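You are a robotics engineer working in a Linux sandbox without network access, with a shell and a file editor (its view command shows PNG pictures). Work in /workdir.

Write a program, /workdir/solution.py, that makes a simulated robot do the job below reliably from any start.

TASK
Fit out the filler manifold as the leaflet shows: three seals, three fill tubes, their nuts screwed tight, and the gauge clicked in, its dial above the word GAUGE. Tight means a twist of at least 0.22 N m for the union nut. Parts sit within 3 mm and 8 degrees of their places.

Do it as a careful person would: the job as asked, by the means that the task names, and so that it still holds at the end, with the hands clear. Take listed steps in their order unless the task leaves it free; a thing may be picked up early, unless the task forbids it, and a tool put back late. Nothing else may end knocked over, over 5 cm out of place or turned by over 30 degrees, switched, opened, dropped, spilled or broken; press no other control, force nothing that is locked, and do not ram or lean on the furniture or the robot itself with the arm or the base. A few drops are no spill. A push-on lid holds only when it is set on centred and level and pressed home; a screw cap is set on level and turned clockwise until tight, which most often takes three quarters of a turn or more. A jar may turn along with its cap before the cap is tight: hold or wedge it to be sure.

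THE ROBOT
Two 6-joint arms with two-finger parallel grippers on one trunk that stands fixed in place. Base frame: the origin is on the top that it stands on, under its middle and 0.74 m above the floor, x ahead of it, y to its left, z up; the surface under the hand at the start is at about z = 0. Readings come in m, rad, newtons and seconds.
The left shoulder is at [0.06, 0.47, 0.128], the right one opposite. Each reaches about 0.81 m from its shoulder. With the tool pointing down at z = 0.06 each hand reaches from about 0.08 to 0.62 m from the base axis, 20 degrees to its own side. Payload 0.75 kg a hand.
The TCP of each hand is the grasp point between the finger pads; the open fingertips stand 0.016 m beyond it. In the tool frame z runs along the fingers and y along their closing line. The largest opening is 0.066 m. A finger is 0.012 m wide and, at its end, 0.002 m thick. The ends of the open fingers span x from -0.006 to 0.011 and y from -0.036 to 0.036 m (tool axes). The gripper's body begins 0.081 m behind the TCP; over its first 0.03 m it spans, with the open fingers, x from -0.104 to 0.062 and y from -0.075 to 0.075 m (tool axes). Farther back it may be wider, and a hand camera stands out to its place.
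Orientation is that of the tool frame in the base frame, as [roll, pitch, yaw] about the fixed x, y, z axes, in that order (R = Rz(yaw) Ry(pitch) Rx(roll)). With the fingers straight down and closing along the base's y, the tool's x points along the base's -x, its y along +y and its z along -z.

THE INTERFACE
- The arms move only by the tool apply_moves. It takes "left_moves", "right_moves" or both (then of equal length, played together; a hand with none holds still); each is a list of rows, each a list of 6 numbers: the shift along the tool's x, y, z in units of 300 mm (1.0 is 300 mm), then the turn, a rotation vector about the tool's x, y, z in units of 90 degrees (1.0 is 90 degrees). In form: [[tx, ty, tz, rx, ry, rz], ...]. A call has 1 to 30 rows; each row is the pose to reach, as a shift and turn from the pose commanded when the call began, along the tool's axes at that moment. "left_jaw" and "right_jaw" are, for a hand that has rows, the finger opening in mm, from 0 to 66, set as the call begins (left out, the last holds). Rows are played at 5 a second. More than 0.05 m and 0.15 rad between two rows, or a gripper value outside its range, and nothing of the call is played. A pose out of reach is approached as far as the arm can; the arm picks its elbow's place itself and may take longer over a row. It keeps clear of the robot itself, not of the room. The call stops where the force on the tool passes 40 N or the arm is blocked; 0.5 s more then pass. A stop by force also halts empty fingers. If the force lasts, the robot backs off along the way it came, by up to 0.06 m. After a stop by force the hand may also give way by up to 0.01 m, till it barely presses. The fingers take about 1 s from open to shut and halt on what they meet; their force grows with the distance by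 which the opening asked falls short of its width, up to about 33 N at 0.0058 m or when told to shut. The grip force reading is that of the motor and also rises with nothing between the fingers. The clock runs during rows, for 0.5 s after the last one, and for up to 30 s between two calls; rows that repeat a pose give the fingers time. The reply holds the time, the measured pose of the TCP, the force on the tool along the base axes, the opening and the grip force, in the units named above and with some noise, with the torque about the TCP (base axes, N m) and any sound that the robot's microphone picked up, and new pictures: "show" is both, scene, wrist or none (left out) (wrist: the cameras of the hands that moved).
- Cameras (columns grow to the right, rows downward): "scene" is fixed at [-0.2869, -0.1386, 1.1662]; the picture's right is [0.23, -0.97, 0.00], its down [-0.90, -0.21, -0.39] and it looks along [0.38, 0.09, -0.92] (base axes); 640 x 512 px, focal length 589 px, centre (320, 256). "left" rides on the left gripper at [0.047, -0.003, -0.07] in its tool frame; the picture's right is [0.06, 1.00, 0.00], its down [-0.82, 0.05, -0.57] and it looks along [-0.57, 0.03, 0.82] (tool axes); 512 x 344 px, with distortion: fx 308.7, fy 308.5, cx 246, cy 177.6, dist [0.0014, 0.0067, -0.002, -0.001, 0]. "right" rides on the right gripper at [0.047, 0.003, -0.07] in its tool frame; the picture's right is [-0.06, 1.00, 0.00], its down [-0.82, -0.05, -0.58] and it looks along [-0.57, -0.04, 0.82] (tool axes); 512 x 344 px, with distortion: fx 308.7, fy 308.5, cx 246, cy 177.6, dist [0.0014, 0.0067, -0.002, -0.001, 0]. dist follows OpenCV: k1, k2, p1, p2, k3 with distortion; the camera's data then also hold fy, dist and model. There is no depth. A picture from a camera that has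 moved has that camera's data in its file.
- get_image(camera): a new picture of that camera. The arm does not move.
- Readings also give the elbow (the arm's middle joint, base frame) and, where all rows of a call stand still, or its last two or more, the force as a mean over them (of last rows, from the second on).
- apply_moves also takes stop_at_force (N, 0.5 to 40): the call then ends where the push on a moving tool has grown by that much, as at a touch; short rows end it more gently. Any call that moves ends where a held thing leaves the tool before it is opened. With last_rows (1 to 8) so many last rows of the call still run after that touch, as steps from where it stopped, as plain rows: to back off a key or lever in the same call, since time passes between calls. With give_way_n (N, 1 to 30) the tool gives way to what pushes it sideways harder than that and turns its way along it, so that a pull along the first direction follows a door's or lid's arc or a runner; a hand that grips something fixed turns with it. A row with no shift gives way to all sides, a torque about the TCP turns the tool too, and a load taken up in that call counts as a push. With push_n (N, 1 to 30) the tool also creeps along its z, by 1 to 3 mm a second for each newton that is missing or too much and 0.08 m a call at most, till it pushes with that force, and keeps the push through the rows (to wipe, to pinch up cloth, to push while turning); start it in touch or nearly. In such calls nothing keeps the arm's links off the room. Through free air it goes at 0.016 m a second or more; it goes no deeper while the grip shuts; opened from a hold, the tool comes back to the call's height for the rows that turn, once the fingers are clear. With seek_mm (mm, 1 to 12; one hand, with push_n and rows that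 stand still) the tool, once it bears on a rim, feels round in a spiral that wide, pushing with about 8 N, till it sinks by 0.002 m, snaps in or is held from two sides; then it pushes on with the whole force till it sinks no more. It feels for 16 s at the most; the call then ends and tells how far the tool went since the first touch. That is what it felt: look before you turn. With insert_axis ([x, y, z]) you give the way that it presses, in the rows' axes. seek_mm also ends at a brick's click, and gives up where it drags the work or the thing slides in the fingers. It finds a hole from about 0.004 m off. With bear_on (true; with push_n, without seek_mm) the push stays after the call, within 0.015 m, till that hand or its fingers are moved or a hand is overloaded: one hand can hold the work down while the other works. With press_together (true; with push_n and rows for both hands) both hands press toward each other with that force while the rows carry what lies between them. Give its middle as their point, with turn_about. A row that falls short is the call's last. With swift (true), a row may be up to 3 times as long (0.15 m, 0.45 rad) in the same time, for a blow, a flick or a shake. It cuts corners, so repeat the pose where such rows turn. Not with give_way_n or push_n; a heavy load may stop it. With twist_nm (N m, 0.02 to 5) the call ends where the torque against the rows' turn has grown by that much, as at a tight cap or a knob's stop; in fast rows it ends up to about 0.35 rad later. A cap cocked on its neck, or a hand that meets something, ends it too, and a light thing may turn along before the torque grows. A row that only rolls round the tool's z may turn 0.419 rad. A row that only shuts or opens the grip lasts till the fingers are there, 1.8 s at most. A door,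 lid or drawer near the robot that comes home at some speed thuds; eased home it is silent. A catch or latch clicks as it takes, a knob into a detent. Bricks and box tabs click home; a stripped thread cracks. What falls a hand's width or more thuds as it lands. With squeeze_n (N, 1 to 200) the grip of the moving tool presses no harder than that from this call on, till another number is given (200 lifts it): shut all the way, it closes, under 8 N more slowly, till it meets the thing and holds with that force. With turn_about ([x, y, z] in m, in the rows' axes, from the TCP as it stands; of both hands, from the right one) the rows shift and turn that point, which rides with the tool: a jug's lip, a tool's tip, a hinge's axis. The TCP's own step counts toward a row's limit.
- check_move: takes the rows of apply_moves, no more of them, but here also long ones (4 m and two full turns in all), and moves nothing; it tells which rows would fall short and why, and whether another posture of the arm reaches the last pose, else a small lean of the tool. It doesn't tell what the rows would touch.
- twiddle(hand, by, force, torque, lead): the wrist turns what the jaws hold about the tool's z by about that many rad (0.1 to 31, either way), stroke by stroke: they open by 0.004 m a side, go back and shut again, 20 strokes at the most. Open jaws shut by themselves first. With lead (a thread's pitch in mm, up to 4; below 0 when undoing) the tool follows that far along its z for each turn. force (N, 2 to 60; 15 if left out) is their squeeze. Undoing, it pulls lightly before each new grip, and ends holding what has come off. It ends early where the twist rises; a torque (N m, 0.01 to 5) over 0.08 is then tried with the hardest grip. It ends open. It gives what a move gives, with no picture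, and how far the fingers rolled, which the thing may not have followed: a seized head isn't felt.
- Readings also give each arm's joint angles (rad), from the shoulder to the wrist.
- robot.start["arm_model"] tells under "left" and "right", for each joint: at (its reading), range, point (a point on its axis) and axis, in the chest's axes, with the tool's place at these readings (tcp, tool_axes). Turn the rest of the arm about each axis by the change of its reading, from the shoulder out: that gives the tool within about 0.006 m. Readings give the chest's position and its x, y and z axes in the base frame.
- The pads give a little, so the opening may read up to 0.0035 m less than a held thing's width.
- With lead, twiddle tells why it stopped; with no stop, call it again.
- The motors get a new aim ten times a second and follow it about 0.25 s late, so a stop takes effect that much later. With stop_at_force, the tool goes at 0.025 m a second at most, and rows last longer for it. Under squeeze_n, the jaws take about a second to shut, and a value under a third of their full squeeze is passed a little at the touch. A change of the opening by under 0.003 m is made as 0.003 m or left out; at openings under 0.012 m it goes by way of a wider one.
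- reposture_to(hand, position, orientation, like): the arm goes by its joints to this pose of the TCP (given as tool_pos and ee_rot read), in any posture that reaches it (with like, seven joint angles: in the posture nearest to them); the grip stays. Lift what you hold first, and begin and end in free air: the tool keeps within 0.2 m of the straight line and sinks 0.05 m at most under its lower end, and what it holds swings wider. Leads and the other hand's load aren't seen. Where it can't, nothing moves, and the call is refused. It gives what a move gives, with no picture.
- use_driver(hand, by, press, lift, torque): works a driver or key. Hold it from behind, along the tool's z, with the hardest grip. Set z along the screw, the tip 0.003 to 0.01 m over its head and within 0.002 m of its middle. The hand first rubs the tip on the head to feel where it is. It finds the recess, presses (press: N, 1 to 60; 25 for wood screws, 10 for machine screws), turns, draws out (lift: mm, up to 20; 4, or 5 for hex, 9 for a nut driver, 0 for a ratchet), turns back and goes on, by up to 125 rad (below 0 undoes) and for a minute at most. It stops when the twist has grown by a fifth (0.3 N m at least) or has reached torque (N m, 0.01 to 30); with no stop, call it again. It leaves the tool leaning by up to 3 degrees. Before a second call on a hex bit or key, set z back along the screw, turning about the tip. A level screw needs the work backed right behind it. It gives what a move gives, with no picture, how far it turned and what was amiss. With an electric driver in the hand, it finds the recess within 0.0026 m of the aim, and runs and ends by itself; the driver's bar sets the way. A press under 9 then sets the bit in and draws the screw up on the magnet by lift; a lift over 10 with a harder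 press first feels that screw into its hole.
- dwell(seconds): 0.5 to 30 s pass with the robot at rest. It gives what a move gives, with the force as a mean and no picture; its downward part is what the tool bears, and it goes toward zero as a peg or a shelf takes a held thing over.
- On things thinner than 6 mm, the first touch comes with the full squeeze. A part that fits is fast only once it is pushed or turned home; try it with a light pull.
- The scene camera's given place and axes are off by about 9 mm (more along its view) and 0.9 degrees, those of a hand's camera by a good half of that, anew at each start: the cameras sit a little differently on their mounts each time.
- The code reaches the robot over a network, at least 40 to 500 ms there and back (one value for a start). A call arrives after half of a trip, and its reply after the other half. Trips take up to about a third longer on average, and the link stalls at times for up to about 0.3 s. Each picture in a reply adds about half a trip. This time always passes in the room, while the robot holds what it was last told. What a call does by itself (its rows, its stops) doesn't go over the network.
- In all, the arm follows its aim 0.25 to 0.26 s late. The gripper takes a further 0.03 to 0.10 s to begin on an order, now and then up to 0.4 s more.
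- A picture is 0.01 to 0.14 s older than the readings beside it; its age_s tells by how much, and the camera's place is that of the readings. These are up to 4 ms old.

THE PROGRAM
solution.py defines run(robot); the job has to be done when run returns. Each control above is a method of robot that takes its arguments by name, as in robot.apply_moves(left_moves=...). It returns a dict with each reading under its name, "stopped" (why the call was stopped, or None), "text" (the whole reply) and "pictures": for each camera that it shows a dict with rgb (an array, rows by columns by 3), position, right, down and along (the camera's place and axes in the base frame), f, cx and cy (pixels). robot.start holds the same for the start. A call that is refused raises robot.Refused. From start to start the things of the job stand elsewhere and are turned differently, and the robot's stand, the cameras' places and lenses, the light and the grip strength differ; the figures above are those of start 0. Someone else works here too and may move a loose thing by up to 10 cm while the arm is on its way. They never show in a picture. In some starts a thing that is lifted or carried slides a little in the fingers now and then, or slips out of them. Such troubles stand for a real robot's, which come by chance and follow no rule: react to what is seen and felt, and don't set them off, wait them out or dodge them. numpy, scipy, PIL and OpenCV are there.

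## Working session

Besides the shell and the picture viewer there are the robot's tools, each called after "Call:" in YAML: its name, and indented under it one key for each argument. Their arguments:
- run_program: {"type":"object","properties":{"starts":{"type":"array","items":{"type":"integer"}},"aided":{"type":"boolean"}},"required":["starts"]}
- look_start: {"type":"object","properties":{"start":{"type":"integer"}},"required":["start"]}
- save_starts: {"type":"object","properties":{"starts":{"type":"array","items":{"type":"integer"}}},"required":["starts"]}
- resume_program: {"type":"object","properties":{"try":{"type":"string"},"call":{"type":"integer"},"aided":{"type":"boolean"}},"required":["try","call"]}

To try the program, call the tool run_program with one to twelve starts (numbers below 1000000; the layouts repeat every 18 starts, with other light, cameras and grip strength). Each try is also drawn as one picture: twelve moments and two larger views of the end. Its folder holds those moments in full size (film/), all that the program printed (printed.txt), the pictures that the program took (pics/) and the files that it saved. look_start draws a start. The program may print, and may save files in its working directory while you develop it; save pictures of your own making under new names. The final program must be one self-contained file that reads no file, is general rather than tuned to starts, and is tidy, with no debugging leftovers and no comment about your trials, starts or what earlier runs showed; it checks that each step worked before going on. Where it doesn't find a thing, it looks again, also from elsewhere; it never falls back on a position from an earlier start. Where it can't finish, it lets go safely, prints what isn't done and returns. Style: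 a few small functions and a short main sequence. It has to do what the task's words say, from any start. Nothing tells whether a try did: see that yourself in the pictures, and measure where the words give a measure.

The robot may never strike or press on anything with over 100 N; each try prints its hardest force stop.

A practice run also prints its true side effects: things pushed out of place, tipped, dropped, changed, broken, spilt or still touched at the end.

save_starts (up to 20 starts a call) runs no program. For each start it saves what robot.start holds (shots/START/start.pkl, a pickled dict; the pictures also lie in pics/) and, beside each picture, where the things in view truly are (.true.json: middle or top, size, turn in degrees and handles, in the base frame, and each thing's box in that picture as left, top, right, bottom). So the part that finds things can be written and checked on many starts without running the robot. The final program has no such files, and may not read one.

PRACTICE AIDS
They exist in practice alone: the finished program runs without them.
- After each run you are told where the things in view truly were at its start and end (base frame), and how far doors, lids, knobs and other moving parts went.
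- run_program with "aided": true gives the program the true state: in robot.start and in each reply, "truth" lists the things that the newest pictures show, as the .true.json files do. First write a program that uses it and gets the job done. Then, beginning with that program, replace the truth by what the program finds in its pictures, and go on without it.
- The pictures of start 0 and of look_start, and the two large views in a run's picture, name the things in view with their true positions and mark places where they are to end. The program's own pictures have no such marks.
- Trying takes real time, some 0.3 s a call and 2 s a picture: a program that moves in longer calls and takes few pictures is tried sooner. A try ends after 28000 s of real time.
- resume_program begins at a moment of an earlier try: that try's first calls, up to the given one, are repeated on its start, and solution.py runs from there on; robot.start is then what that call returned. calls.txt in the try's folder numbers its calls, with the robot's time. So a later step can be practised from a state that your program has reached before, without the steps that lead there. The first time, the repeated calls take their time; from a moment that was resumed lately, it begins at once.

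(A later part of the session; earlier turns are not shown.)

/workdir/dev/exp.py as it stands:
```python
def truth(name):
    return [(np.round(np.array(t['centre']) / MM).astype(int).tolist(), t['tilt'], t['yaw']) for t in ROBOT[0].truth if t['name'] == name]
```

```bash
cd /workdir; ls; ls dev src; wc -l src/*.py; cat dev/build.sh; cat dev/full.py
```

```text
__pycache__
dev
pics
runs
shots
solution.py
src
start0
v
dev:
V.pkl
V2.pkl
base.py
build.sh
data.py
e1.py
e2.py
e3.py
e4.py
err.py
err2.py
exp.py
fing.py
fing2.py
fr.py
full.py
g1.py
g2.py
hook.py
kin.py
lib.py
man.py
man2.py
mont.py
n.sh
names.py
ov.py
p1.py
p2.py
p3.py
p4.py
p5.py
p6.py
p7.py
p8.py
p9.py
plot.py
recal.py
show.py
sub.py
sv.py
t1.py
t10.py
t11.py
t12.py
t13.py
t14.py
t15.py
t2.py
t3.py
t4.py
t5.py
t6.py
t7.py
t8.py
t9.py
tr.sh
tri.py
u1.py
u2.py
u3.py
u4.py
u5.py
vis.py
world.py
x1.py
x2.py
x3.py
x4.py
x5.py
x6.py
x7.py
x8.py
y1.py
y10.py
y2.py
y3.py
y4.py
y5.py
y6.py
y7.py
y8.py
y9.py

src:
a_space.py
b_arm.py
c_vision.py
d_models.py
e_calib.py
f_survey.py
g_handle.py
h_job.py
  186 src/a_space.py
  205 src/b_arm.py
  240 src/c_vision.py
  163 src/d_models.py
  159 src/e_calib.py
  113 src/f_survey.py
  314 src/g_handle.py
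  189 src/h_job.py
 1569 total
#!/bin/bash
# build.sh NAME [RUN STEP]
cd /workdir; cat src/*.py dev/hook.py > dev/lib.py; cat dev/lib.py dev/exp.py dev/$1.py > solution.py
if [ -n "$2" ]; then echo "RESUME = ('../$2/s$3.ck', $3)" >> solution.py; grep -h "CHECKPOINT s$3\$" runs/$2/notes.txt; else echo "RESUME = None" >> solution.py; fi
python3 -m py_compile solution.py && wc -l solution.py
python3 dev/names.py
@harness
def run(robot):
    station, first = Station(robot), 0
    if RESUME:
        station, first = restore(robot, RESUME[0]), RESUME[1]
    for k, (name, step, *details) in list(enumerate(STEPS))[first:]:
        note('=====', name)
        try:
            attempt(station, step, *details)
        except Trouble as trouble:
            print('Not done:', name, trouble)
            break
        checkpoint(station, 's%d' % (k + 1))
    for arm in station.arms:
        station.take_turn(arm)
```

```bash
cd /workdir; cat src/a_space.py src/b_arm.py
```

```text
"""Fits out the filler manifold: three seals, three fill tubes, three union nuts and the gauge.

Each arm calibrates itself on the manifold with its hand camera. Things are found by matching models
to those pictures, and paths are planned round them. Lengths are in m and angles in rad, in the base
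frame; the tables of part dimensions are in mm.
"""
import collections
import contextlib
import functools
import itertools

import cv2
import numpy as np
from scipy.optimize import least_squares
from scipy.sparse.csgraph import dijkstra
from scipy.spatial.transform import Rotation

MM = 1e-3
DEG = np.pi / 180
X, Y, Z = np.eye(3)
RANDOM = np.random.default_rng(0)


class Trouble(Exception):
    """A step did not work."""


# ---------------------------------------------------------------- poses and solids

def rot(vector):
    vector = np.asarray(vector, float)
    return Rotation.from_rotvec(vector.reshape(-1, 3)).as_matrix().reshape(vector.shape + (3,))


def turn_of(T):
    return Rotation.from_matrix(T[..., :3, :3].reshape(-1, 3, 3)).as_rotvec().reshape(T.shape[:-2] + (3,))


def pose(place=(0, 0, 0), axes=np.eye(3)):
    place = np.asarray(place, float)
    T = np.zeros(np.broadcast_shapes(place.shape[:-1], axes.shape[:-2]) + (4, 4))
    T[..., :3, :3], T[..., :3, 3], T[..., 3, 3] = axes, place, 1
    return T


def flat_pose(x, y, yaw=0.0):
    x, y, yaw = np.broadcast_arrays(x, y, yaw)
    return pose(np.stack([x, y, 0 * x], -1), rot(yaw[..., None] * Z))


def from_twist(twist):
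    return pose(twist[..., :3], rot(twist[..., 3:]))


def to_twist(T):
    return np.concatenate([T[..., :3, 3], turn_of(T)], -1)


def inv(T):
    return np.linalg.inv(T)


def apply(T, points):
    return points @ np.swapaxes(T[..., :3, :3], -1, -2) + T[..., None, :3, 3]


def norm(vectors):
    return np.linalg.norm(vectors, axis=-1)


def grid(*axes):
    return np.stack(np.meshgrid(*axes, indexing='ij'), -1).reshape(-1, len(axes))


def box(xs, ys, zs):
    """A solid is its frame and its half sizes with a rounding radius; this one from limits in mm."""
    limits = np.array([xs, ys, zs]) * MM
    return pose(limits.mean(1)), np.r_[np.ptp(limits, axis=1) / 2, 0]


def rod(a, b, radius):
    """A cylinder between two points, all in mm."""
    a, b = np.array(a) * MM, np.array(b) * MM
    axes = Rotation.align_vectors([b - a], [Z])[0].as_matrix()
    return pose((a + b) / 2, axes), np.array([0, 0, norm(b - a) / 2, radius * MM])


def placed(T, solids):
    return [(T @ frame, size) for frame, size in solids]


def distance(points, solids):
    """Signed distance from each point to the nearest solid."""
    def join(a, b):
        return np.hypot(np.maximum(a, 0), np.maximum(b, 0)) + np.minimum(np.maximum(a, b), 0)

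    flat = points.reshape(-1, 3).T.astype(np.float32)
    nearest = np.full(flat.shape[1], np.inf, np.float32)
    for frame, size in solids:
        frame, size = frame.astype(np.float32), size.astype(np.float32)
        x, y, z = np.abs(frame[:3, :3].T @ (flat - frame[:3, 3:])) - size[:3, None]
        nearest = np.minimum(nearest, join(join(x, y) - size[3], z))
    return nearest.reshape(points.shape[:-1])


def in_sight(eye, points, solids):
    way = eye - points
    steps = np.geomspace(0.004, 0.3, 28)
    steps = np.minimum(steps / norm(way)[:, None], 1)
    return distance(points[:, None] + steps[..., None] * way[:, None], solids).min(1) > -0.3 * MM


# ---------------------------------------------------------------- kinematics

UPPER_ARM = np.array([0.05955, 0, 0.3])
FOREARM = 0.3
HAND = 0.1997
WRIST_TO_TOOL = rot(Y * np.pi / 2)
JOINT_LOW = np.array([-2.6, -1.3, 0.45, -2.4, 0.25, -3.0])
JOINT_HIGH = np.array([2.6, 1.18, 3.0, 2.4, 2.15, 3.0])

# Spreads of what the calibration finds: joint zeros, give under load, the foot's pose and the tool's mount.
ERROR_SPREAD = np.r_[[0.05] * 6, [0.005] * 4, [0.006] * 3, 0.008, 0.008, 1e-6, [0.001] * 3, [0.005] * 3]


def shoulder(side):
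    return np.array([0.06, 0.47 * side, 0.128])


def chain(q, side):
    """The tool's pose and each joint's point and axis, for joint angles q (side: left 1, right -1)."""
    links = [shoulder(side), 0 * X, UPPER_ARM, FOREARM * X, 0 * X, 0 * X]
    local = np.array([-side * Z, Y, Y, -side * X, Y, -side * X])
    turns = rot((q - [0, 0, np.pi / 2, 0, 0, 0])[..., None] * local)
    R, p = np.broadcast_to(np.eye(3), q.shape[:-1] + (3, 3)), 0
    points, axes = [], []
    for j in range(6):
        p = p + R @ links[j]
        points.append(p)
        axes.append(R @ local[j])
        R = R @ turns[..., j, :, :]
    R = R @ WRIST_TO_TOOL
    return pose(p + HAND * R[..., 2], R), np.stack(points, -2), np.stack(axes, -2)


def solve_chain(T, side):
    """Joint angles for tool poses, elbow up; a pose beyond reach gives an elbow out of range."""
    x, y, z = np.moveaxis(T[..., :3, 3] - HAND * T[..., :3, 2] - shoulder(side), -1, 0)
    upper, kink = norm(UPPER_ARM), np.arctan2(UPPER_ARM[0], UPPER_ARM[2])
    bend = np.arccos(np.clip((x * x + y * y + z * z - upper ** 2 - FOREARM ** 2) / (2 * upper * FOREARM), -1, 1))
    lean = np.arctan2(np.hypot(x, y), z) - np.arctan2(FOREARM * np.sin(bend), upper + FOREARM * np.cos(bend))
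    heading = np.arctan2(y, x)
    forearm = rot(heading[..., None] * Z) @ rot((lean + bend - np.pi / 2)[..., None] * Y)
    M = np.swapaxes(forearm, -1, -2) @ T[..., :3, :3] @ WRIST_TO_TOOL.T
    return np.stack([-side * heading, lean - kink, bend + kink, -side * np.arctan2(M[..., 1, 0], -M[..., 2, 0]),
                     np.arccos(np.clip(M[..., 0, 0], -1, 1)), -side * np.arctan2(M[..., 0, 1], M[..., 0, 2])], -1)


def gravity_torque(q, side):
    tool, points, axes = chain(q, side)
    hand = apply(tool, np.array([[-0.015, 0, -0.1]]))[..., 0, :]
    torque = np.zeros(q.shape)
    for joints, weight, centre in ((2, 9, points[..., 2, :]), (3, 6, points[..., 4, :]), (5, 7, hand)):
        torque[..., :joints] += (np.cross(centre[..., None, :] - points, -weight * Z) * axes).sum(-1)[..., :joints]
    return torque


def joint_errors(q, side, errors):
    """How far the joints truly lie from their readings."""
    return errors[:6] + np.r_[0, errors[6:10], 0] * gravity_torque(q, side)


def foot_error(side, errors):
    return pose(shoulder(side)) @ from_twist(errors[10:16]) @ pose(-shoulder(side))


def true_pose(q, side, errors):
    return foot_error(side, errors) @ chain(q + joint_errors(q, side, errors), side)[0] @ from_twist(errors[16:])


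def tool_axes(yaw, pitch=0.0):
    """Fingers down and the camera toward yaw; pitch then swings the fingertips toward the camera's side."""
    yaw, pitch = np.broadcast_arrays(yaw, pitch)
    return rot(yaw[..., None] * Z) @ rot(-pitch[..., None] * Y) @ np.diag([1.0, -1, -1])


# ---------------------------------------------------------------- the arm

OPEN = 0.066

# Balls (x, y, z, radius) in the tool frame; a finger's y counts from its pad.
FINGER_BALLS = MM * np.array([
    (1, 1.5, 13, 3), (6.5, 1.5, 13, 3), (-1, 3, 4, 4.5), (7, 4, 4, 5), (-6, 6, -10, 7), (7, 8, -10, 8),
    (-11, 9, -28, 10), (11, 11, -28, 11), (-12, 12, -52, 14), (12, 12, -52, 14)])
HAND_BALLS = MM * np.array([
    (-80, 0, -113, 33), (0, -58, -90, 23), (0, 58, -90, 23), (52, 0, -84, 18), (0, -30, -90, 23), (0, 0, -90, 23),
    (0, 30, -90, 23), (-45, 0, -125, 22), (0, 0, -125, 36), (0, 0, -160, 34), (0, 0, -200, 38)])
NO_BALLS = np.zeros((0, 4))

# How far a joint trails its command: by gravity (per N m), by friction, and by friction that grows with gravity.
SAG = MM * np.array([0, 2.5, 2.3, 13, 2, 0])
FRICTION = MM * np.array([2.2, 3.8, 8, 2.8, 3.5, 2.7])
LOADED_FRICTION = MM * np.array([0, 1.5, 0, 0, 0, 0])
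STIFFNESS = np.array([43, 265, 227, 10.4, 37, 10.4])


class Arm:
    """One arm: its readings, its calibration, and moves that allow for the friction of its joints."""

    def __init__(self, robot, name):
        self.robot, self.name, self.side = robot, name, 1 if name == 'left' else -1
        self.errors = np.zeros(len(ERROR_SPREAD))
        self.sightings, self.pictures = [], []
        self.load, self.heard = NO_BALLS, ''
        self.read(robot.start)
        self.eye = inv(chain(self.q, self.side)[0]) @ camera_pose(robot.start['pictures'][name])
        self.forget_aim()

    def read(self, reply):
        axes = Rotation.from_euler('xyz', reply[self.name + '_ee_rot']).as_matrix()
        self.q = solve_chain(pose(reply[self.name + '_tool_pos'], axes), self.side)
        self.width = reply[self.name + '_grip_width']
        self.reply = reply
        self.heard += str(reply.get('heard', ''))

    def lag(self, q, way):
        """Command minus reading of joints at q that last moved this way (from -1 to 1)."""
        torque = gravity_torque(q, self.side)
        return way * (FRICTION + LOADED_FRICTION * np.abs(torque)) - SAG * torque

    def forget_aim(self):
        """After a move of the robot's own, the command is known only from the readings."""
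        self.aim = self.q + self.lag(self.q, 0)

    def tool(self, q=None):
        return true_pose(self.q if q is None else q, self.side, self.errors)

    def joints(self, T):
        """The readings at which the tool truly has these poses."""
        q = solve_chain(inv(foot_error(self.side, self.errors)) @ T @ inv(from_twist(self.errors[16:])), self.side)
        q = q - joint_errors(q - self.errors[:6], self.side, self.errors)
        q[..., 5] = (q[..., 5] + np.pi) % (2 * np.pi) - np.pi
        return q

    def slack(self, q):
        """How far the nearest joint is from its limit."""
        both = np.stack([q, q + self.errors[:6]])
        return np.minimum(both - JOINT_LOW, JOINT_HIGH - both).min((0, -1))

    def solids(self):
        _, points, _ = chain(self.q + self.errors[:6], self.side)
        return [rod(points[1] / MM, points[2] / MM, 50), rod(points[2] / MM, points[4] / MM, 50),
                *placed(self.tool(), [box((-104, 70), (-80, 80), (-240, 16))])]

    def clearance(self, q, solids, width=None, load=None):
        """The least gap between the arm, with what it holds, and the solids or the arm itself."""
        finger = FINGER_BALLS + [0, (self.width if width is None else width) / 2, 0, 0]
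        balls = np.vstack([HAND_BALLS, finger, finger * [1, -1, 1, 1], self.load if load is None else load])
        points = apply(foot_error(self.side, self.errors), chain(q + self.errors[:6], self.side)[1])
        hand = apply(self.tool(q), balls[:, :3])
        share = np.array([0, 0.2, 0.4, 0.6, 0.8])[:, None]
        elbow = points[..., 2:3, :]
        links = np.concatenate([elbow + share * (points[..., 4:5, :] - elbow),
                                elbow + share[1:3] * (points[..., 1:2, :] - elbow)], -2)
        radii = np.array([0.05, 0.04, 0.035, 0.035, 0.032, 0.045, 0.045])
        own = norm(hand[..., :4, None, :] - links[..., None, :, :]) - balls[:4, 3:] - radii
        gaps = distance(np.concatenate([hand, links[..., :6, :]], -2), solids) - np.r_[balls[:, 3], radii[:6]]
        return np.minimum(gaps.min(-1), own.min((-1, -2)) + 0.01)

    def send(self, aims, jaw=None, **options):
        """Plays commanded joint angles, one row each."""
        if jaw is not None:
            options[self.name + '_jaw'] = float(jaw / MM)
        for first in range(0, len(aims), 20):
            part = aims[first:first + 20]
            steps = inv(chain(self.aim, self.side)[0]) @ chain(part, self.side)[0]
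            rows = to_twist(steps) / np.repeat([0.3, np.pi / 2], 3)
            shown = options if first + 20 >= len(aims) else {**options, 'show': 'none'}
            self.read(self.robot.apply_moves(**{self.name + '_moves': rows.tolist()}, **shown))
            self.aim = part[-1]
            if self.reply['stopped'] or np.abs(self.aim - self.q).max() > 0.2:
                self.aim = self.q
                raise Trouble(f"the {self.name} arm was held up: {self.reply['stopped'] or 'out of reach'}")
            if 'out of reach' in self.reply['text']:
                self.forget_aim()

    def follow(self, path, rest=1, push=None, point=0 * X, **options):
        """Moves through joint readings; each joint's command leads by the lag that it has to overcome.

        With push, the move may end in touch, and the point that rides with the tool bears down with that force.
        """
        steps = np.diff(np.vstack([self.q, path]), axis=0)
        aims = path + self.lag(path, np.clip(steps * len(path) / (2 * MM), -1, 1))
        aims -= (push or 0) * self.jacobian(point)[2] / STIFFNESS
        self.send(np.vstack([aims] + [aims[-1]] * rest), **options)
        if push is None:
            self.aim = self.aim - 0.5 * np.clip(path[-1] - self.q, -0.012, 0.012)

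    def jacobian(self, point):
        _, points, axes = chain(self.q + self.errors[:6], self.side)
        return np.hstack([np.cross(axes, apply(self.tool(), point[None]) - points), axes]).T

    def nudge(self, goal, point=0 * X, **options):
        """A fine move of a point that rides with the tool; it spares the elbow, and gives up some tilt for that."""
        weights = np.array([1, 1, 0.5, 0.04, 0.04, 0.02])
        wanted = weights * np.r_[-self.miss(goal, point), turn_of(goal @ inv(self.tool()))]
        slopes = weights[:, None] * self.jacobian(point)
        damping = np.array([0.02, 0.02, 0.02 if np.abs(self.joints(goal) - self.q)[2] > 0.018 else 1, 0.04, 0.02, 0.02])
        step = np.linalg.solve(slopes.T @ slopes + np.diag(damping ** 2), slopes.T @ wanted)
        self.follow((self.q + step)[None], point=point, **options)

    def hold(self, rows, **options):
        self.send(np.tile(self.aim, (rows, 1)), **options)

    def line(self, start, goal, step):
        """Joint readings along the straight way between two tool poses."""
        shift, turn = goal[:3, 3] - start[:3, 3], turn_of(goal @ inv(start))
        count = int(max(norm(shift) / step, norm(turn) / (4 * step))) + 1
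        share = np.arange(1, count + 1)[:, None] / count
        return self.joints(pose(start[:3, 3] + share * shift, rot(share * turn) @ start[:3, :3]))

    def glide(self, goal, step=0.012, **options):
        path = self.line(self.tool(), goal, step)
        if self.slack(path).min() < -0.035:
            raise Trouble(f'the {self.name} arm cannot reach there')
        self.follow(path, **options)

    def miss(self, goal, point=0 * X):
        """Where a point that rides with the tool is, less where it would be with the tool at the goal."""
        return (self.tool() - goal)[:3] @ np.r_[point, 1]

    def settle(self, goal, point=0 * X, within=0.5 * MM, tries=8):
        for k in range(tries):
            self.nudge(goal, point)
            if norm(self.miss(goal, point) * [1, 1, 0.3]) < within:
                break
        note('settle', k + 1, self.miss(goal, point) / MM)
        if norm(self.miss(goal, point)) > 5 * MM:
            raise Trouble(f'the {self.name} arm fell short')

    def travel(self, goal, solids, step=0.035, **options):
        """Goes to joint readings by a way that keeps clear of the solids."""
        corners = find_way(self, goal, solids)
        path = []
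        for a, b in zip(corners, corners[1:]):
            tools = chain(np.linspace(a, b, 21), self.side)[0]
            moves = to_twist(inv(tools[:-1]) @ tools[1:])
            rows = 20 * max(norm(moves[:, :3]).max() / step, norm(moves[:, 3:]).max() / 0.115)
            path.extend(np.linspace(a, b, int(max(rows, np.abs(b - a).max() / 0.15)) + 2)[1:])
            path.append(b)
        self.follow(np.array(path[:-1]), **options)

    def view(self):
        return View(self.reply['pictures'][self.name], self.tool() @ self.eye, finger_outlines(self.eye, self.width))


def find_way(arm, goal, solids, margin=0.022):
    """Corners of a free way in joint space: a lazy search through random postures."""
    ends = np.array([arm.q, goal])
    room = arm.clearance(ends, solids) - 0.002

    def free(a, b):
        q = np.linspace(a, b, int(norm((b - a) * weights) / 0.012) + 3)
        wanted = (room + 0.12 * norm((q[:, None] - ends) * weights)).min(1)
        return np.all(arm.clearance(q, solids) > np.minimum(wanted, margin))

    weights = np.array([0.5, 0.5, 0.4, 0.2, 0.2, 0.1])
    if free(*ends):
        return ends
    anchors = np.vstack([ends, ends * [1, 0, 0, 0, 0, 1] + [0, -0.7, 1.9, 0, 1.3, 0]])
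    for spread in (0.2, 0.35, 0.6):
        nodes = RANDOM.dirichlet([0.4, 0.4, 0.2, 0.2], 500) @ anchors + RANDOM.normal(0, spread, (500, 6)) * RANDOM.random((500, 1))
        nodes = np.vstack([ends, nodes[(arm.slack(nodes) > 0) & (arm.clearance(nodes, solids) > margin)][:120]])
        cost = norm((nodes[:, None] - nodes) * weights) + 0.03
        checked = {}
        for _ in range(500):
            after = dijkstra(cost, indices=1, return_predecessors=True)[1]
            if after[0] < 0:
                break
            way = [0]
            while way[-1] != 1:
                way.append(after[way[-1]])
            for a, b in zip(way, way[1:]):
                if not checked.get((a, b)) and not checked.setdefault((a, b), free(nodes[a], nodes[b])):
                    cost[a, b] = cost[b, a] = 0
                    break
            else:
                return nodes[way]
    raise Trouble(f'the {arm.name} arm has no free way')
```

```bash
cd /workdir; cat src/c_vision.py src/d_models.py
```

```text
# ---------------------------------------------------------------- pictures and models

# Channels in which edges are sought (ANY: a step of any colour, either way), and kinds of surface for a model's marks.
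RED, GREY, BLUISH, YELLOWISH, BACKDROP, ANY = range(6)
TABLE, LIGHT, DARK, BLUE, BRASS, PALE, PLAIN = range(7)

FINGER_OUTLINE = MM * np.array([(15.3, 17.8, -20), (8.7, 0, 15.9), (-1.5, -0.15, 15.3), (-14.6, 3.55, -20.15)])
SCATTER = np.pad(RANDOM.normal(size=(2500, 6)), ((1, 0), (0, 1)))


def camera_pose(picture):
    axes = Rotation.from_matrix(np.array([picture['right'], picture['down'], picture['along']]).T)
    return pose(picture['position'], axes.as_matrix())


def finger_outlines(eye, width):
    """The part of a hand picture that each finger hides, as corners in the camera's frame."""
    c, a, b, d = FINGER_OUTLINE + Y * width / 2
    outline = np.array([b, a, c, c + 0.2 * Y, 2 * d - b + 0.2 * Y, 2 * d - b])
    return [apply(inv(eye), outline * [1, side, 1]) for side in (1, -1)]


def ramp(value, low, high):
    return np.clip((value - low) / (high - low), 0, 1)


def sample(image, pixels):
    shape, flat = pixels.shape[:-1], pixels.reshape(-1, 2).astype(np.float32)
    padded = np.pad(flat, ((0, -len(flat) % 256 + 256), (0, 0))).reshape(-1, 256, 2)
    values = cv2.remap(image, padded, None, cv2.INTER_LINEAR, borderMode=cv2.BORDER_CONSTANT)
    return values.reshape((-1,) + image.shape[2:])[:len(flat)].reshape(shape + image.shape[2:])


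class View:
    """A picture with its camera's pose; what the fingers hide is masked."""

    def __init__(self, picture, camera, hidden=()):
        self.picture, self.camera, self.hidden = picture, camera, list(hidden)
        free = np.pad(np.ones(np.array(picture['rgb'].shape[:2]) - 4, np.uint8), 2)
        for outline in hidden:
            corners = outline[:, :2] / outline[:, 2:] * picture['f'] + [picture['cx'], picture['cy']]
            cv2.fillPoly(free, [np.int32(corners.clip(-30000, 30000))], 0)
        self.free = cv2.erode(free, np.ones((5, 5)))

    @functools.lru_cache(8)
    def layers(self):
        """The channels in which edges are sought, and how likely each kind of surface is."""
        r, g, b = np.moveaxis(cv2.GaussianBlur(self.picture['rgb'].astype(np.float32), (0, 0), 0.6), -1, 0)
        grey, teal = (r + g + b) / 3, (g + b) / 2 - r
        blue = ramp((b - g) / (grey + 12), 0.15, 0.28) * ramp((b - g) / np.maximum(b - r, 5), 0.33, 0.48)
        brass, tint = ramp((r - b) / (grey + 12), 0.3, 0.55), teal / (grey + 12) * (1 - blue)
        bench = (tint > 0.15) & (grey > 40)
        typical, level = (np.median(tint[bench]), np.percentile(grey[bench], 60)) if bench.sum() > 2000 else (0.33, 75)
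        table, shade = ramp(tint, 0.35 * float(typical), 0.75 * float(typical)), grey / float(level)
        plain = 1 - np.maximum.reduce([table, blue, brass])
        dark = np.maximum(plain * ramp(shade, 1.25, 0.95), ramp(shade, 0.65, 0.45))
        return ([r, grey, b - g, r - b, np.maximum(2 * teal, grey - 0.8 * float(level)), np.dstack([r, g, b])],
                [table * ramp(shade, 0.35, 0.55), plain * ramp(shade, 1.15, 1.5), dark, blue, brass, plain * ramp(shade, 0.8, 1.15),
                 np.maximum(plain, dark)])

    def without(self, solids):
        """The same view with known solids masked too."""
        outlines = []
        for frame, size in solids:
            corners = grid(*[np.linspace(-1, 1, 7)] * 3) * (size[:3] + [size[3], size[3], 0])
            corners = apply(inv(self.camera) @ frame, corners)
            corners = corners[corners[:, 2] > 0.02]
            if len(corners):
                outlines.append(corners[cv2.convexHull(np.float32(corners[:, :2] / corners[:, 2:]), returnPoints=False)[:, 0]])
        return View(self.picture, self.camera, self.hidden + outlines)

    def pixels(self, points):
        local = (points - self.camera[:3, 3]) @ self.camera[:3, :3]
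        x, y = np.moveaxis(np.clip(local[..., :2] / np.maximum(local[..., 2:], 1e-4), -2, 2), -1, 0)
        k1, k2, p1, p2, k3 = self.picture.get('dist', np.zeros(5))
        r2 = x * x + y * y
        gain = 1 + r2 * (k1 + r2 * (k2 + r2 * k3))
        u, v = x * gain + 2 * p1 * x * y + p2 * (r2 + 2 * x * x), y * gain + p1 * (r2 + 2 * y * y) + 2 * p2 * x * y
        f = self.picture['f']
        return np.stack([f * u + self.picture['cx'], self.picture.get('fy', f) * v + self.picture['cy']], -1)

    def eye_in(self, T):
        return (inv(T) @ self.camera)[:3, 3]

    def shows(self, points):
        return sample(self.free, self.pixels(points)) > 0

    def agreement(self, marks, T):
        """For each pose and mark: whether the picture shows that kind of surface there; hidden is 0.4."""
        pixels = self.pixels(apply(T, marks[:, :3]))
        value = np.zeros(pixels.shape[:-1], np.float32)
        for kind in np.unique(marks[:, 3]).astype(int):
            value[..., marks[:, 3] == kind] = sample(self.layers()[1][kind], pixels[..., marks[:, 3] == kind, :])
        return np.where(sample(self.free, pixels) > 0, value, 0.4)

    def edge_pixels(self, edges, T):
        points = apply(T, edges[:, :3])
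        pixels = self.pixels(points)
        along = self.pixels(points + 1e-4 * edges[:, 3:6] @ T[:3, :3].T) - pixels
        along /= norm(along)[:, None] + 1e-12
        return pixels, np.c_[along[:, 1], -along[:, 0]]

    def seek_edges(self, edges, T, reach):
        """For each edge point: the nearest strong step across it, its normal, and whether it is in view and found."""
        pixels, normals = self.edge_pixels(edges, T)
        steps = np.arange(-reach - 1, reach + 1.01, 0.5)
        slope = np.zeros((len(edges), len(steps) - 2), np.float32)
        for channel in np.unique(edges[:, 6]).astype(int):
            rows = edges[:, 6] == channel
            across, along = pixels[rows, None] + steps[:, None] * normals[rows, None], normals[rows, None, ::-1] * [1, -1]
            profile = sum(sample(self.layers()[0][channel], across + k * along) for k in (-1, 0, 1)) / 3
            rise = profile[:, 2:] - profile[:, :-2]
            slope[rows] = np.abs(rise).max(-1) if channel == ANY else rise
        steps = steps[1:-1]
        peaks = np.where((slope[:, 1:-1] >= slope[:, 2:]) & (slope[:, 1:-1] > slope[:, :-2]), slope[:, 1:-1], 0)
        i, k = np.arange(len(edges)), np.argmax(peaks * np.exp(-0.5 * (steps[1:-1] / reach) ** 2), axis=1)
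        a, b, c = slope[i, k], slope[i, k + 1], slope[i, k + 2]
        offset = steps[k + 1] + np.clip(0.25 * (a - c) / np.minimum(a - 2 * b + c, -1e-3), -0.5, 0.5)
        found = pixels + offset[:, None] * normals
        shown = sample(self.free, pixels) > 0
        return found, normals, shown, shown & (peaks[i, k] > 4) & (sample(self.free, found) > 0)


def line_edge(a, b, channel, count):
    """Edge points (place, direction, channel) from a to b in mm; the channel is higher on their left."""
    a, b = np.array(a) * MM, np.array(b) * MM
    share = (np.arange(count)[:, None] + 0.7) / (count + 0.4)
    return np.c_[a + share * (b - a), np.tile((b - a) / norm(b - a), (count, 1)), np.full(count, channel)]


def outline_edge(corners, channel, counts):
    ends = zip(corners, np.roll(corners, -1, 0), itertools.cycle(counts))
    return np.vstack([line_edge(a, b, channel, count) for a, b, count in ends])


def level_outline(xs, ys, z, channel, counts):
    return outline_edge([(xs[0], ys[0], z), (xs[1], ys[0], z), (xs[1], ys[1], z), (xs[0], ys[1], z)], channel, counts)


def circle(centre, radius, count):
    angle = (np.arange(count) + 0.5) * 2 * np.pi / count
    return (np.array(centre) + radius * np.c_[np.cos(angle), np.sin(angle), 0 * angle]) * MM


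def ring_edge(centre, radius, channel, count, hole=False):
    along = np.cross(Z, circle((0, 0, 0), 1 / MM, count))
    return np.c_[circle(centre, radius, count), -along if hole else along, np.full(count, channel)]


def silhouette(points, eye, channel, count, dark=False):
    """Edge points round the outline that a convex body shows to the eye."""
    facing = Rotation.align_vectors([Z], [points.mean(0) - eye])[0].apply(points - eye)
    hull = cv2.convexHull(np.float32(facing[:, :2] / facing[:, 2:]), clockwise=not dark, returnPoints=False)[:, 0]
    sides = points[np.roll(hull, -1)] - points[hull]
    lengths = norm(facing[np.roll(hull, -1), :2] - facing[hull, :2])
    spots = np.interp((np.arange(count) + 0.5) / count * lengths.sum(), np.r_[0, np.cumsum(lengths)], np.arange(len(hull) + 1))
    side = spots.astype(int)
    return np.c_[points[hull[side]] + (spots - side)[:, None] * sides[side], sides[side] / norm(sides[side])[:, None], np.full(count, channel)]


def lathe(*rings):
    """Points on a round body from (radius, height) pairs in mm."""
    return np.vstack([circle((0, 0, z), radius, 48) for radius, z in rings])


def near_side(edges, eye):
    return edges[((eye - edges[:, :3]) * edges[:, :3])[:, :2].sum(1) > 0]


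def marks(kind, points):
    points = np.reshape(points, (-1, 3))
    return np.c_[points, np.full(len(points), kind)]


def fit_edges(sights, T, spread, reaches=(6, 4, 2.5), pivot=np.eye(4), wide=False):
    """Refines a pose on (view, edge model) pairs; spread is how unsure its six parts are, at a pivot on the model.

    With wide, it begins from the best of many trial poses. A seventh unknown takes up how far bright things bloom.
    Returns the pose, the share of the edge points in view that it explains, and its covariance.
    """
    def moved(x):
        return T @ pivot @ from_twist(x[..., :6] * spread) @ inv(pivot)

    def residuals(x):
        return np.concatenate([((view.pixels(apply(moved(x), edges[:, :3])) - found) * normals).sum(-1)
                               + 0.3 * x[..., 6:] * (edges[:, 6] != ANY) for view, edges, found, normals in matches], -1)

    x, spread = np.zeros(7), np.array(spread, float)
    for scale in (1.5, 0.4) if wide else ():
        trials = x + scale * SCATTER
        support = sum(edge_support(view, model(view.eye_in(moved(x))), moved(x), moved(trials)) for view, model in sights)
        x = trials[np.argmax(support * (1 - 0.008 * norm(trials) ** 2))]
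    for reach in reaches:
        matches, in_view, now = [], 0, moved(x)
        for view, model in sights:
            edges = model(view.eye_in(now))
            found, normals, shown, good = view.seek_edges(edges, now, reach)
            matches.append((view, edges[good], found[good], normals[good]))
            in_view += shown.sum()
        for _ in range(4):
            trials = residuals(x + 1e-3 * np.eye(8, 7, -1))
            error, slopes = trials[0], (trials[1:] - trials[0]) / 1e-3
            weights = 1 / (error ** 2 + (reach / 5) ** 2)
            information = (slopes * weights) @ slopes.T + np.eye(7)
            x = x - np.linalg.solve(information, (slopes * weights) @ error + x)
    share = np.sum(np.abs(residuals(x)) < 0.9) / max(in_view, 12)
    return moved(x), share, inv(information)[:6, :6] * np.outer(spread, spread)


def edge_support(view, edges, T, trials):
    """How much edge the picture shows along the model's edges at each trial pose near T."""
    normals, total = view.edge_pixels(edges, T)[1], 0
    for channel in np.unique(edges[:, 6]).astype(int):
        image = np.log(np.maximum(view.layers()[0][RED if channel == ANY else channel], 0) + 20)
        image = cv2.GaussianBlur(image, (0, 0), 2)
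        slopes = np.dstack([cv2.Sobel(image, -1, 1, 0), cv2.Sobel(image, -1, 0, 1)]) * view.free[..., None] / 8
        rows = edges[:, 6] == channel
        steps = (sample(slopes, view.pixels(apply(trials, edges[rows, :3]))) * normals[rows]).sum(-1)
        total += np.clip(np.abs(steps) if channel == ANY else steps, 0, 0.04).sum(-1)
    return total


def search(view, model_marks, step, yaws, least, count, height=0.0):
    """Distinct upright poses on the bench at which a model's marks agree with the picture, best first."""
    anchor = model_marks[0, :3] + height * Z
    spots = grid(np.arange(-0.25, 0.7, step), np.arange(-0.75, 0.7, step), [anchor[2]])
    pixels = view.pixels(spots)
    spots = spots[sample(view.layers()[1][int(model_marks[0, 3])] * view.free, pixels) > 0.6]
    poses = (pose(spots)[:, None] @ pose(axes=rot(np.outer(yaws, Z))) @ pose(-model_marks[0, :3])).reshape(-1, 4, 4)
    for used, keep in ((5, 8000), (12, 2000), (len(model_marks), 2000)):
        scores = view.agreement(model_marks[:used], poses).mean(-1)
        best = np.argsort(-scores)[:keep]
        poses, scores = poses[best], scores[best]
    poses, found = poses[scores > least], []
    while len(poses) and len(found) < count:
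        found.append(poses[0])
        poses = poses[norm(poses[:, :3, 3] - poses[0, :3, 3]) > 0.02]
    return found


# ---------------------------------------------------------------- the station and its parts

# Marks and edges are what pictures show of a thing; step and yaws are how it is sought, spread how unsure that leaves it.
Model = collections.namedtuple('Model', 'name marks edges solids step yaws spread', defaults=[(4 * MM, 4 * MM, 1.2 * MM, 1e-4, 1e-4, 1e-4)])
FULL_TURN = np.arange(-180, 180, 5) * DEG
HALF_TURN = np.arange(-90, 90, 3) * DEG

PORTS = MM * np.array([(0, 75, 150), (0, 0, 150), (0, -75, 150)])
SOCKET = MM * np.array([0, -145, 160])

MANIFOLD_SOLIDS = [
    box((-50, 50), (-189.6, 149.6), (0, 7.4)), box((-25, 25), (-175, 135), (105.7, 137.5)),
    rod((0, -160, 0), (0, -160, 110), 10), rod((0, 120, 0), (0, 120, 110), 10),
    rod((0, 135, 123), (0, 152, 123), 13), rod((0, 152, 123), (0, 158, 123), 26), rod((0, -145, 137), (0, -145, 160), 10.8),
    *[rod((0, y, 137), (0, y, 150), 15) for y in (75, 0, -75)]]
MANIFOLD_MARKS = np.vstack([
    marks(BRASS, MM * np.array([0, -152, 160])), marks(LIGHT, MM * grid([0], [38, -110, -38, 110], [137.5])),
    marks(DARK, PORTS - 0.003 * Z), marks(BRASS, circle((0, -145, 160), 7.5, 4)),
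    marks(LIGHT, MM * grid([-17, 17], [-165, -110, -38, 38, 110], [137.5]))])
MANIFOLD_EDGES = np.vstack([
    level_outline((-25.1, 25.1), (-175, 135), 137.5, RED, (8, 40)),
    level_outline((-49.9, 49.9), (-189.6, 149.6), 7.4, RED, (10, 30)),
    ring_edge((0, -145, 160.1), 10.8, YELLOWISH, 24)])
MANIFOLD_HOLES = np.vstack([ring_edge((0, -145, 159.2), 4.8, YELLOWISH, 12, hole=True),
                            *[ring_edge((0, y, 147.3), 6.8, GREY, 12, hole=True) for y in (75, 0, -75)]])
MANIFOLD_FRONT = np.vstack([
    line_edge((-25.1, -175, 105.7), (-25.1, 135, 105.7), RED, 30),
    *[outline_edge([(-25.1, y + w, 115.3), (-25.1, y - w, 115.3), (-25.1, y - w, 126.8), (-25.1, y + w, 126.8)], RED, (4, 2))
      for y, w in ((75, 20.1), (0, 20.1), (-75, 20.1), (-145, 18.1))]])

WALL = box((390, 900), (-1500, 1500), (0, 1200))
ROBOT_SOLIDS = [
    box((-2000, 2000), (-2000, 2000), (-100, 0)), rod((0, 0, 0), (0, 0, 55), 52), rod((0, 0, 0), (-8, 0, 100), 36),
    rod((0, 0, 60), (-200, 0, 610), 30),
    *[solid for y in (470, -470) for solid in (rod((60, y, 0), (60, y, 26), 118), rod((60, y, 0), (60, y, 160), 88),
                                               box((-160, 60), (y - 55, y + 55), (0, 85)))]]


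def manifold_edges(eye):
    front = MANIFOLD_FRONT if (-0.025 - eye[0]) > 0.25 * norm(eye - PORTS[1]) else MANIFOLD_FRONT[:0]
    edges = np.vstack([MANIFOLD_EDGES, front])
    near_lip = (edges[:, 6] == YELLOWISH) & (((edges[:, :3] - SOCKET) * (eye - SOCKET))[:, :2].sum(1) > 0)
    return np.vstack([edges[in_sight(eye, edges[:, :3], MANIFOLD_SOLIDS) & ~near_lip], MANIFOLD_HOLES])


def finger_edges(width):
    sides = []
    for side in (1, -1):
        corners = (FINGER_OUTLINE + Y * width / 2)[::-side] * [1, side, 1] / MM
        sides += [line_edge(a, b, BACKDROP, count) for a, b, count in zip(corners, corners[1:], (14, 5, 14))]
    return np.vstack(sides)


def visible(edges, solids):
    return lambda eye: edges[in_sight(eye, edges[:, :3], solids)]


RACK_SOLIDS = [box((-110, 110), (-35, 35), (0, 4.6)), box((-88, 88), (-18, 18), (0, 50.3))]
RACK_HOLES = MM * grid([-65, 0, 65], [0], [5.5])
RACK = Model('tube rack', np.vstack([
    marks(LIGHT, MM * grid([32, -32], [0], [50])), marks(LIGHT, MM * grid([-80, 80], [-10, 10], [50])),
    marks(LIGHT, MM * grid([-75, 0, 75], [-29, 29], [4])), marks(LIGHT, MM * grid([-103, 103], [0], [4])),
    marks(TABLE, MM * grid([-90, -30, 30, 90], [-47, 47], [0])), marks(TABLE, MM * grid([-121, 121], [-20, 20], [0]))]),
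    visible(np.vstack([level_outline((-110.2, 110.2), (-35.2, 35.2), 4.6, RED, (20, 8)),
                       level_outline((-88, 88), (-18, 18), 50.3, RED, (20, 6))]), RACK_SOLIDS), RACK_SOLIDS, 0.005, HALF_TURN)

STAND_SOLIDS = [box((-35, 35), (-35, 35), (0, 5)), rod((0, 0, 0), (0, 0, 30.5), 16)]
STAND = Model('gauge stand', np.vstack([
    marks(DARK, MM * np.array([0, 0, 29])), marks(LIGHT, circle((0, 0, 30), 11, 6)),
    marks(LIGHT, level_outline((-30, 30), (-30, 30), 5, RED, [4])[:, :3]), marks(TABLE, circle((0, 0, 0), 50, 8))]),
    visible(np.vstack([level_outline((-34.5, 34.5), (-34.5, 34.5), 4.7, RED, [8]), ring_edge((0, 0, 30.6), 5.3, GREY, 8, hole=True)]),
            STAND_SOLIDS), STAND_SOLIDS, 0.002, HALF_TURN[:30:2])

# The leaflet's frame is on its lower edge; it leans back toward +x.
LEAFLET_FACE = pose(axes=rot(29 * DEG * Y))
LEAFLET = Model('leaflet', np.vstack([
    marks(LIGHT, MM * np.array([6, 0, 10])), marks(TABLE, MM * grid([-14], [0, 70, -70], [0])),
    marks(LIGHT, MM * grid([6], [70, -70, 140, -140, 200, -200], [10])), marks(TABLE, MM * grid([-14], [140, -140, 200, -200], [0])),
    marks(LIGHT, apply(LEAFLET_FACE, MM * grid([0], [-200, -100, 0, 100, 200], [60, 140]))),
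    marks(TABLE, MM * grid([0, 15], [-228, 228], [0]))]),
    lambda eye: outline_edge([(14, 210, 25), (0, 210, 0), (0, -210, 0), (14, -210, 25)], RED, (4, 30, 4, 0)),
    [box((0, 195), (-215, 215), (0, 6)), *placed(LEAFLET_FACE, [box((-2, 30), (-215, 215), (0, 305))]),
     box((100, 195), (-215, 215), (0, 170))], 0.008, HALF_TURN[12:-12])


def seal_edges(eye):
    outline = silhouette(lathe((11, 0.6), (12, 1.8), (12, 9.5), (11.3, 10)), eye, BLUISH, 40)
    return np.vstack([outline, near_side(ring_edge((0, 0, 10), 6.8, BLUISH, 20, hole=True), eye)])


def seal_top_edges(eye):
    """Without the foot, which a port mirrors."""
    edges = seal_edges(eye)
    return edges[edges[:, 2] > 5 * MM]


SEAL = Model('seal', np.vstack([marks(BLUE, circle((0, 0, 10), 9.5, 8)), marks(BLUE, circle((0, 0, 5), 9.5, 4))]),
             seal_edges, [rod((0, 0, 0), (0, 0, 10), 12)], 0.002, [0])

NUT = Model('nut', np.vstack([marks(PALE, circle((0, 0, 24), 13, 4)), marks(DARK, circle((0, 0, 24), 2, 3)),
                              marks(PALE, circle((0, 0, 24), 16, 6)), marks(TABLE, circle((0, 0, 12), 36, 8))]),
            lambda eye: np.vstack([ring_edge((0, 0, 24), 19.4, RED, 32), near_side(ring_edge((0, 0, 24), 7, RED, 20, hole=True), eye)]),
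            [rod((0, 0, 0), (0, 0, 24), 20)], 0.002, [0])

# A tube's frame is at its lower end.
TUBE_SOLIDS = [rod((0, 0, 0), (0, 0, 165), 6), rod((0, 0, 136), (0, 0, 139), 12)]


def tube_edges(eye):
    stub = silhouette(lathe((6, 141), (6, 162.5), (4.9, 165)), eye, ANY, 30)
    edges = np.vstack([ring_edge((0, 0, 165), 3.8, GREY, 16, hole=True), stub[stub[:, 2] > 0.142],
                       silhouette(lathe((12, 136), (12, 139)), eye, ANY, 36)])
    return edges[in_sight(eye, edges[:, :3], TUBE_SOLIDS)]


def whole_tube_edges(eye):
    side = 6 * np.cross(Z, eye) / np.hypot(*eye[:2])
    low = np.vstack([near_side(ring_edge((0, 0, 1), 6, ANY, 28), eye),
                     *[line_edge(way * side + 3 * Z, way * side + 70 * Z, ANY, 10) for way in (1, -1)]])
    hidden = distance(eye + (low[:, :3] - eye) * ((eye[2] - 0.1375) / (eye[2] - low[:, 2:3])), TUBE_SOLIDS[1:]) < 0.7 * MM
    return np.vstack([tube_edges(eye), low[~hidden]])


TUBE = Model('tube', np.vstack([marks(DARK, MM * np.array([0, 0, 165])), marks(LIGHT, circle((0, 0, 140), 9.5, 6))]),
             tube_edges, TUBE_SOLIDS, 0.002, [0], (3 * MM, 3 * MM, 0.4 * MM, 1e-4, 1e-4, 1e-4))

# The gauge's frame is under the middle of its case as it lies on its dial, with the stem toward +x.
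ALONG_STEM = pose(12 * MM * Z, rot(Y * np.pi / 2))
GAUGE_SOLIDS = [rod((0, 0, 0), (0, 0, 24), 25), rod((24, 0, 12), (39, 0, 12), 8.5), rod((39, 0, 12), (54, 0, 12), 4)]
GAUGE_BODIES = [(lathe((25.2, 0), (25.2, 5.5), (24.9, 23.2), (24.2, 24)), BACKDROP, 48),
                (apply(ALONG_STEM, np.vstack([circle((0, 0, z), 9.8, 6) for z in (23, 39)])[:, [1, 0, 2]]), YELLOWISH, 30),
                (apply(ALONG_STEM, lathe((4, 39), (4, 52), (2.6, 54))), YELLOWISH, 24)]


def gauge_edges(eye):
    """The outlines of case, hexagon and plug, and the line between the dark case and its bright bezel."""
    bezel = near_side(ring_edge((0, 0, 5.5), 25, GREY, 48, hole=True), eye)
    found = [bezel[in_sight(eye, bezel[:, :3], GAUGE_SOLIDS) & (np.hypot(*eye[:2]) > abs(eye[2]))]]
    for i, (points, channel, count) in enumerate(GAUGE_BODIES):
        edges = silhouette(points, eye, channel, count, dark=i == 0)
        behind = edges[:, :3] + 0.012 * (edges[:, :3] - eye) / norm(edges[:, :3] - eye)[:, None]
        edges[(edges[:, 2] < 5.5 * MM) & (i == 0), 6] = ANY
        found.append(edges[in_sight(eye, behind, GAUGE_SOLIDS[:i] + GAUGE_SOLIDS[i + 1:])])
    return np.vstack(found)


GAUGE = Model('gauge', np.vstack([
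    marks(BRASS, MM * np.array([(44, 0, 13), (36, 0, 16)])), marks(PLAIN, circle((0, 0, 24), 19, 8)),
    marks(BRASS, MM * np.array([(33, 5, 16), (33, -5, 16), (41, 0, 13), (47, 0, 13), (51, 0, 12)])),
    marks(TABLE, MM * np.array([(48, 14, 12), (48, -14, 12), (-42, 0, 12)]))]),
    gauge_edges, GAUGE_SOLIDS, 0.002, FULL_TURN, (4 * MM, 4 * MM, 2 * MM, 0.05, 0.05, 0.12))


class Part:
    """A part that lies loose (seat None), or stands in a seat."""

    def __init__(self, model, T, seat=None):
        self.model, self.pose, self.seat, self.fitted, self.turned = model, T, seat, False, 0

    def solids(self):
        return placed(self.pose, self.model.solids)
```

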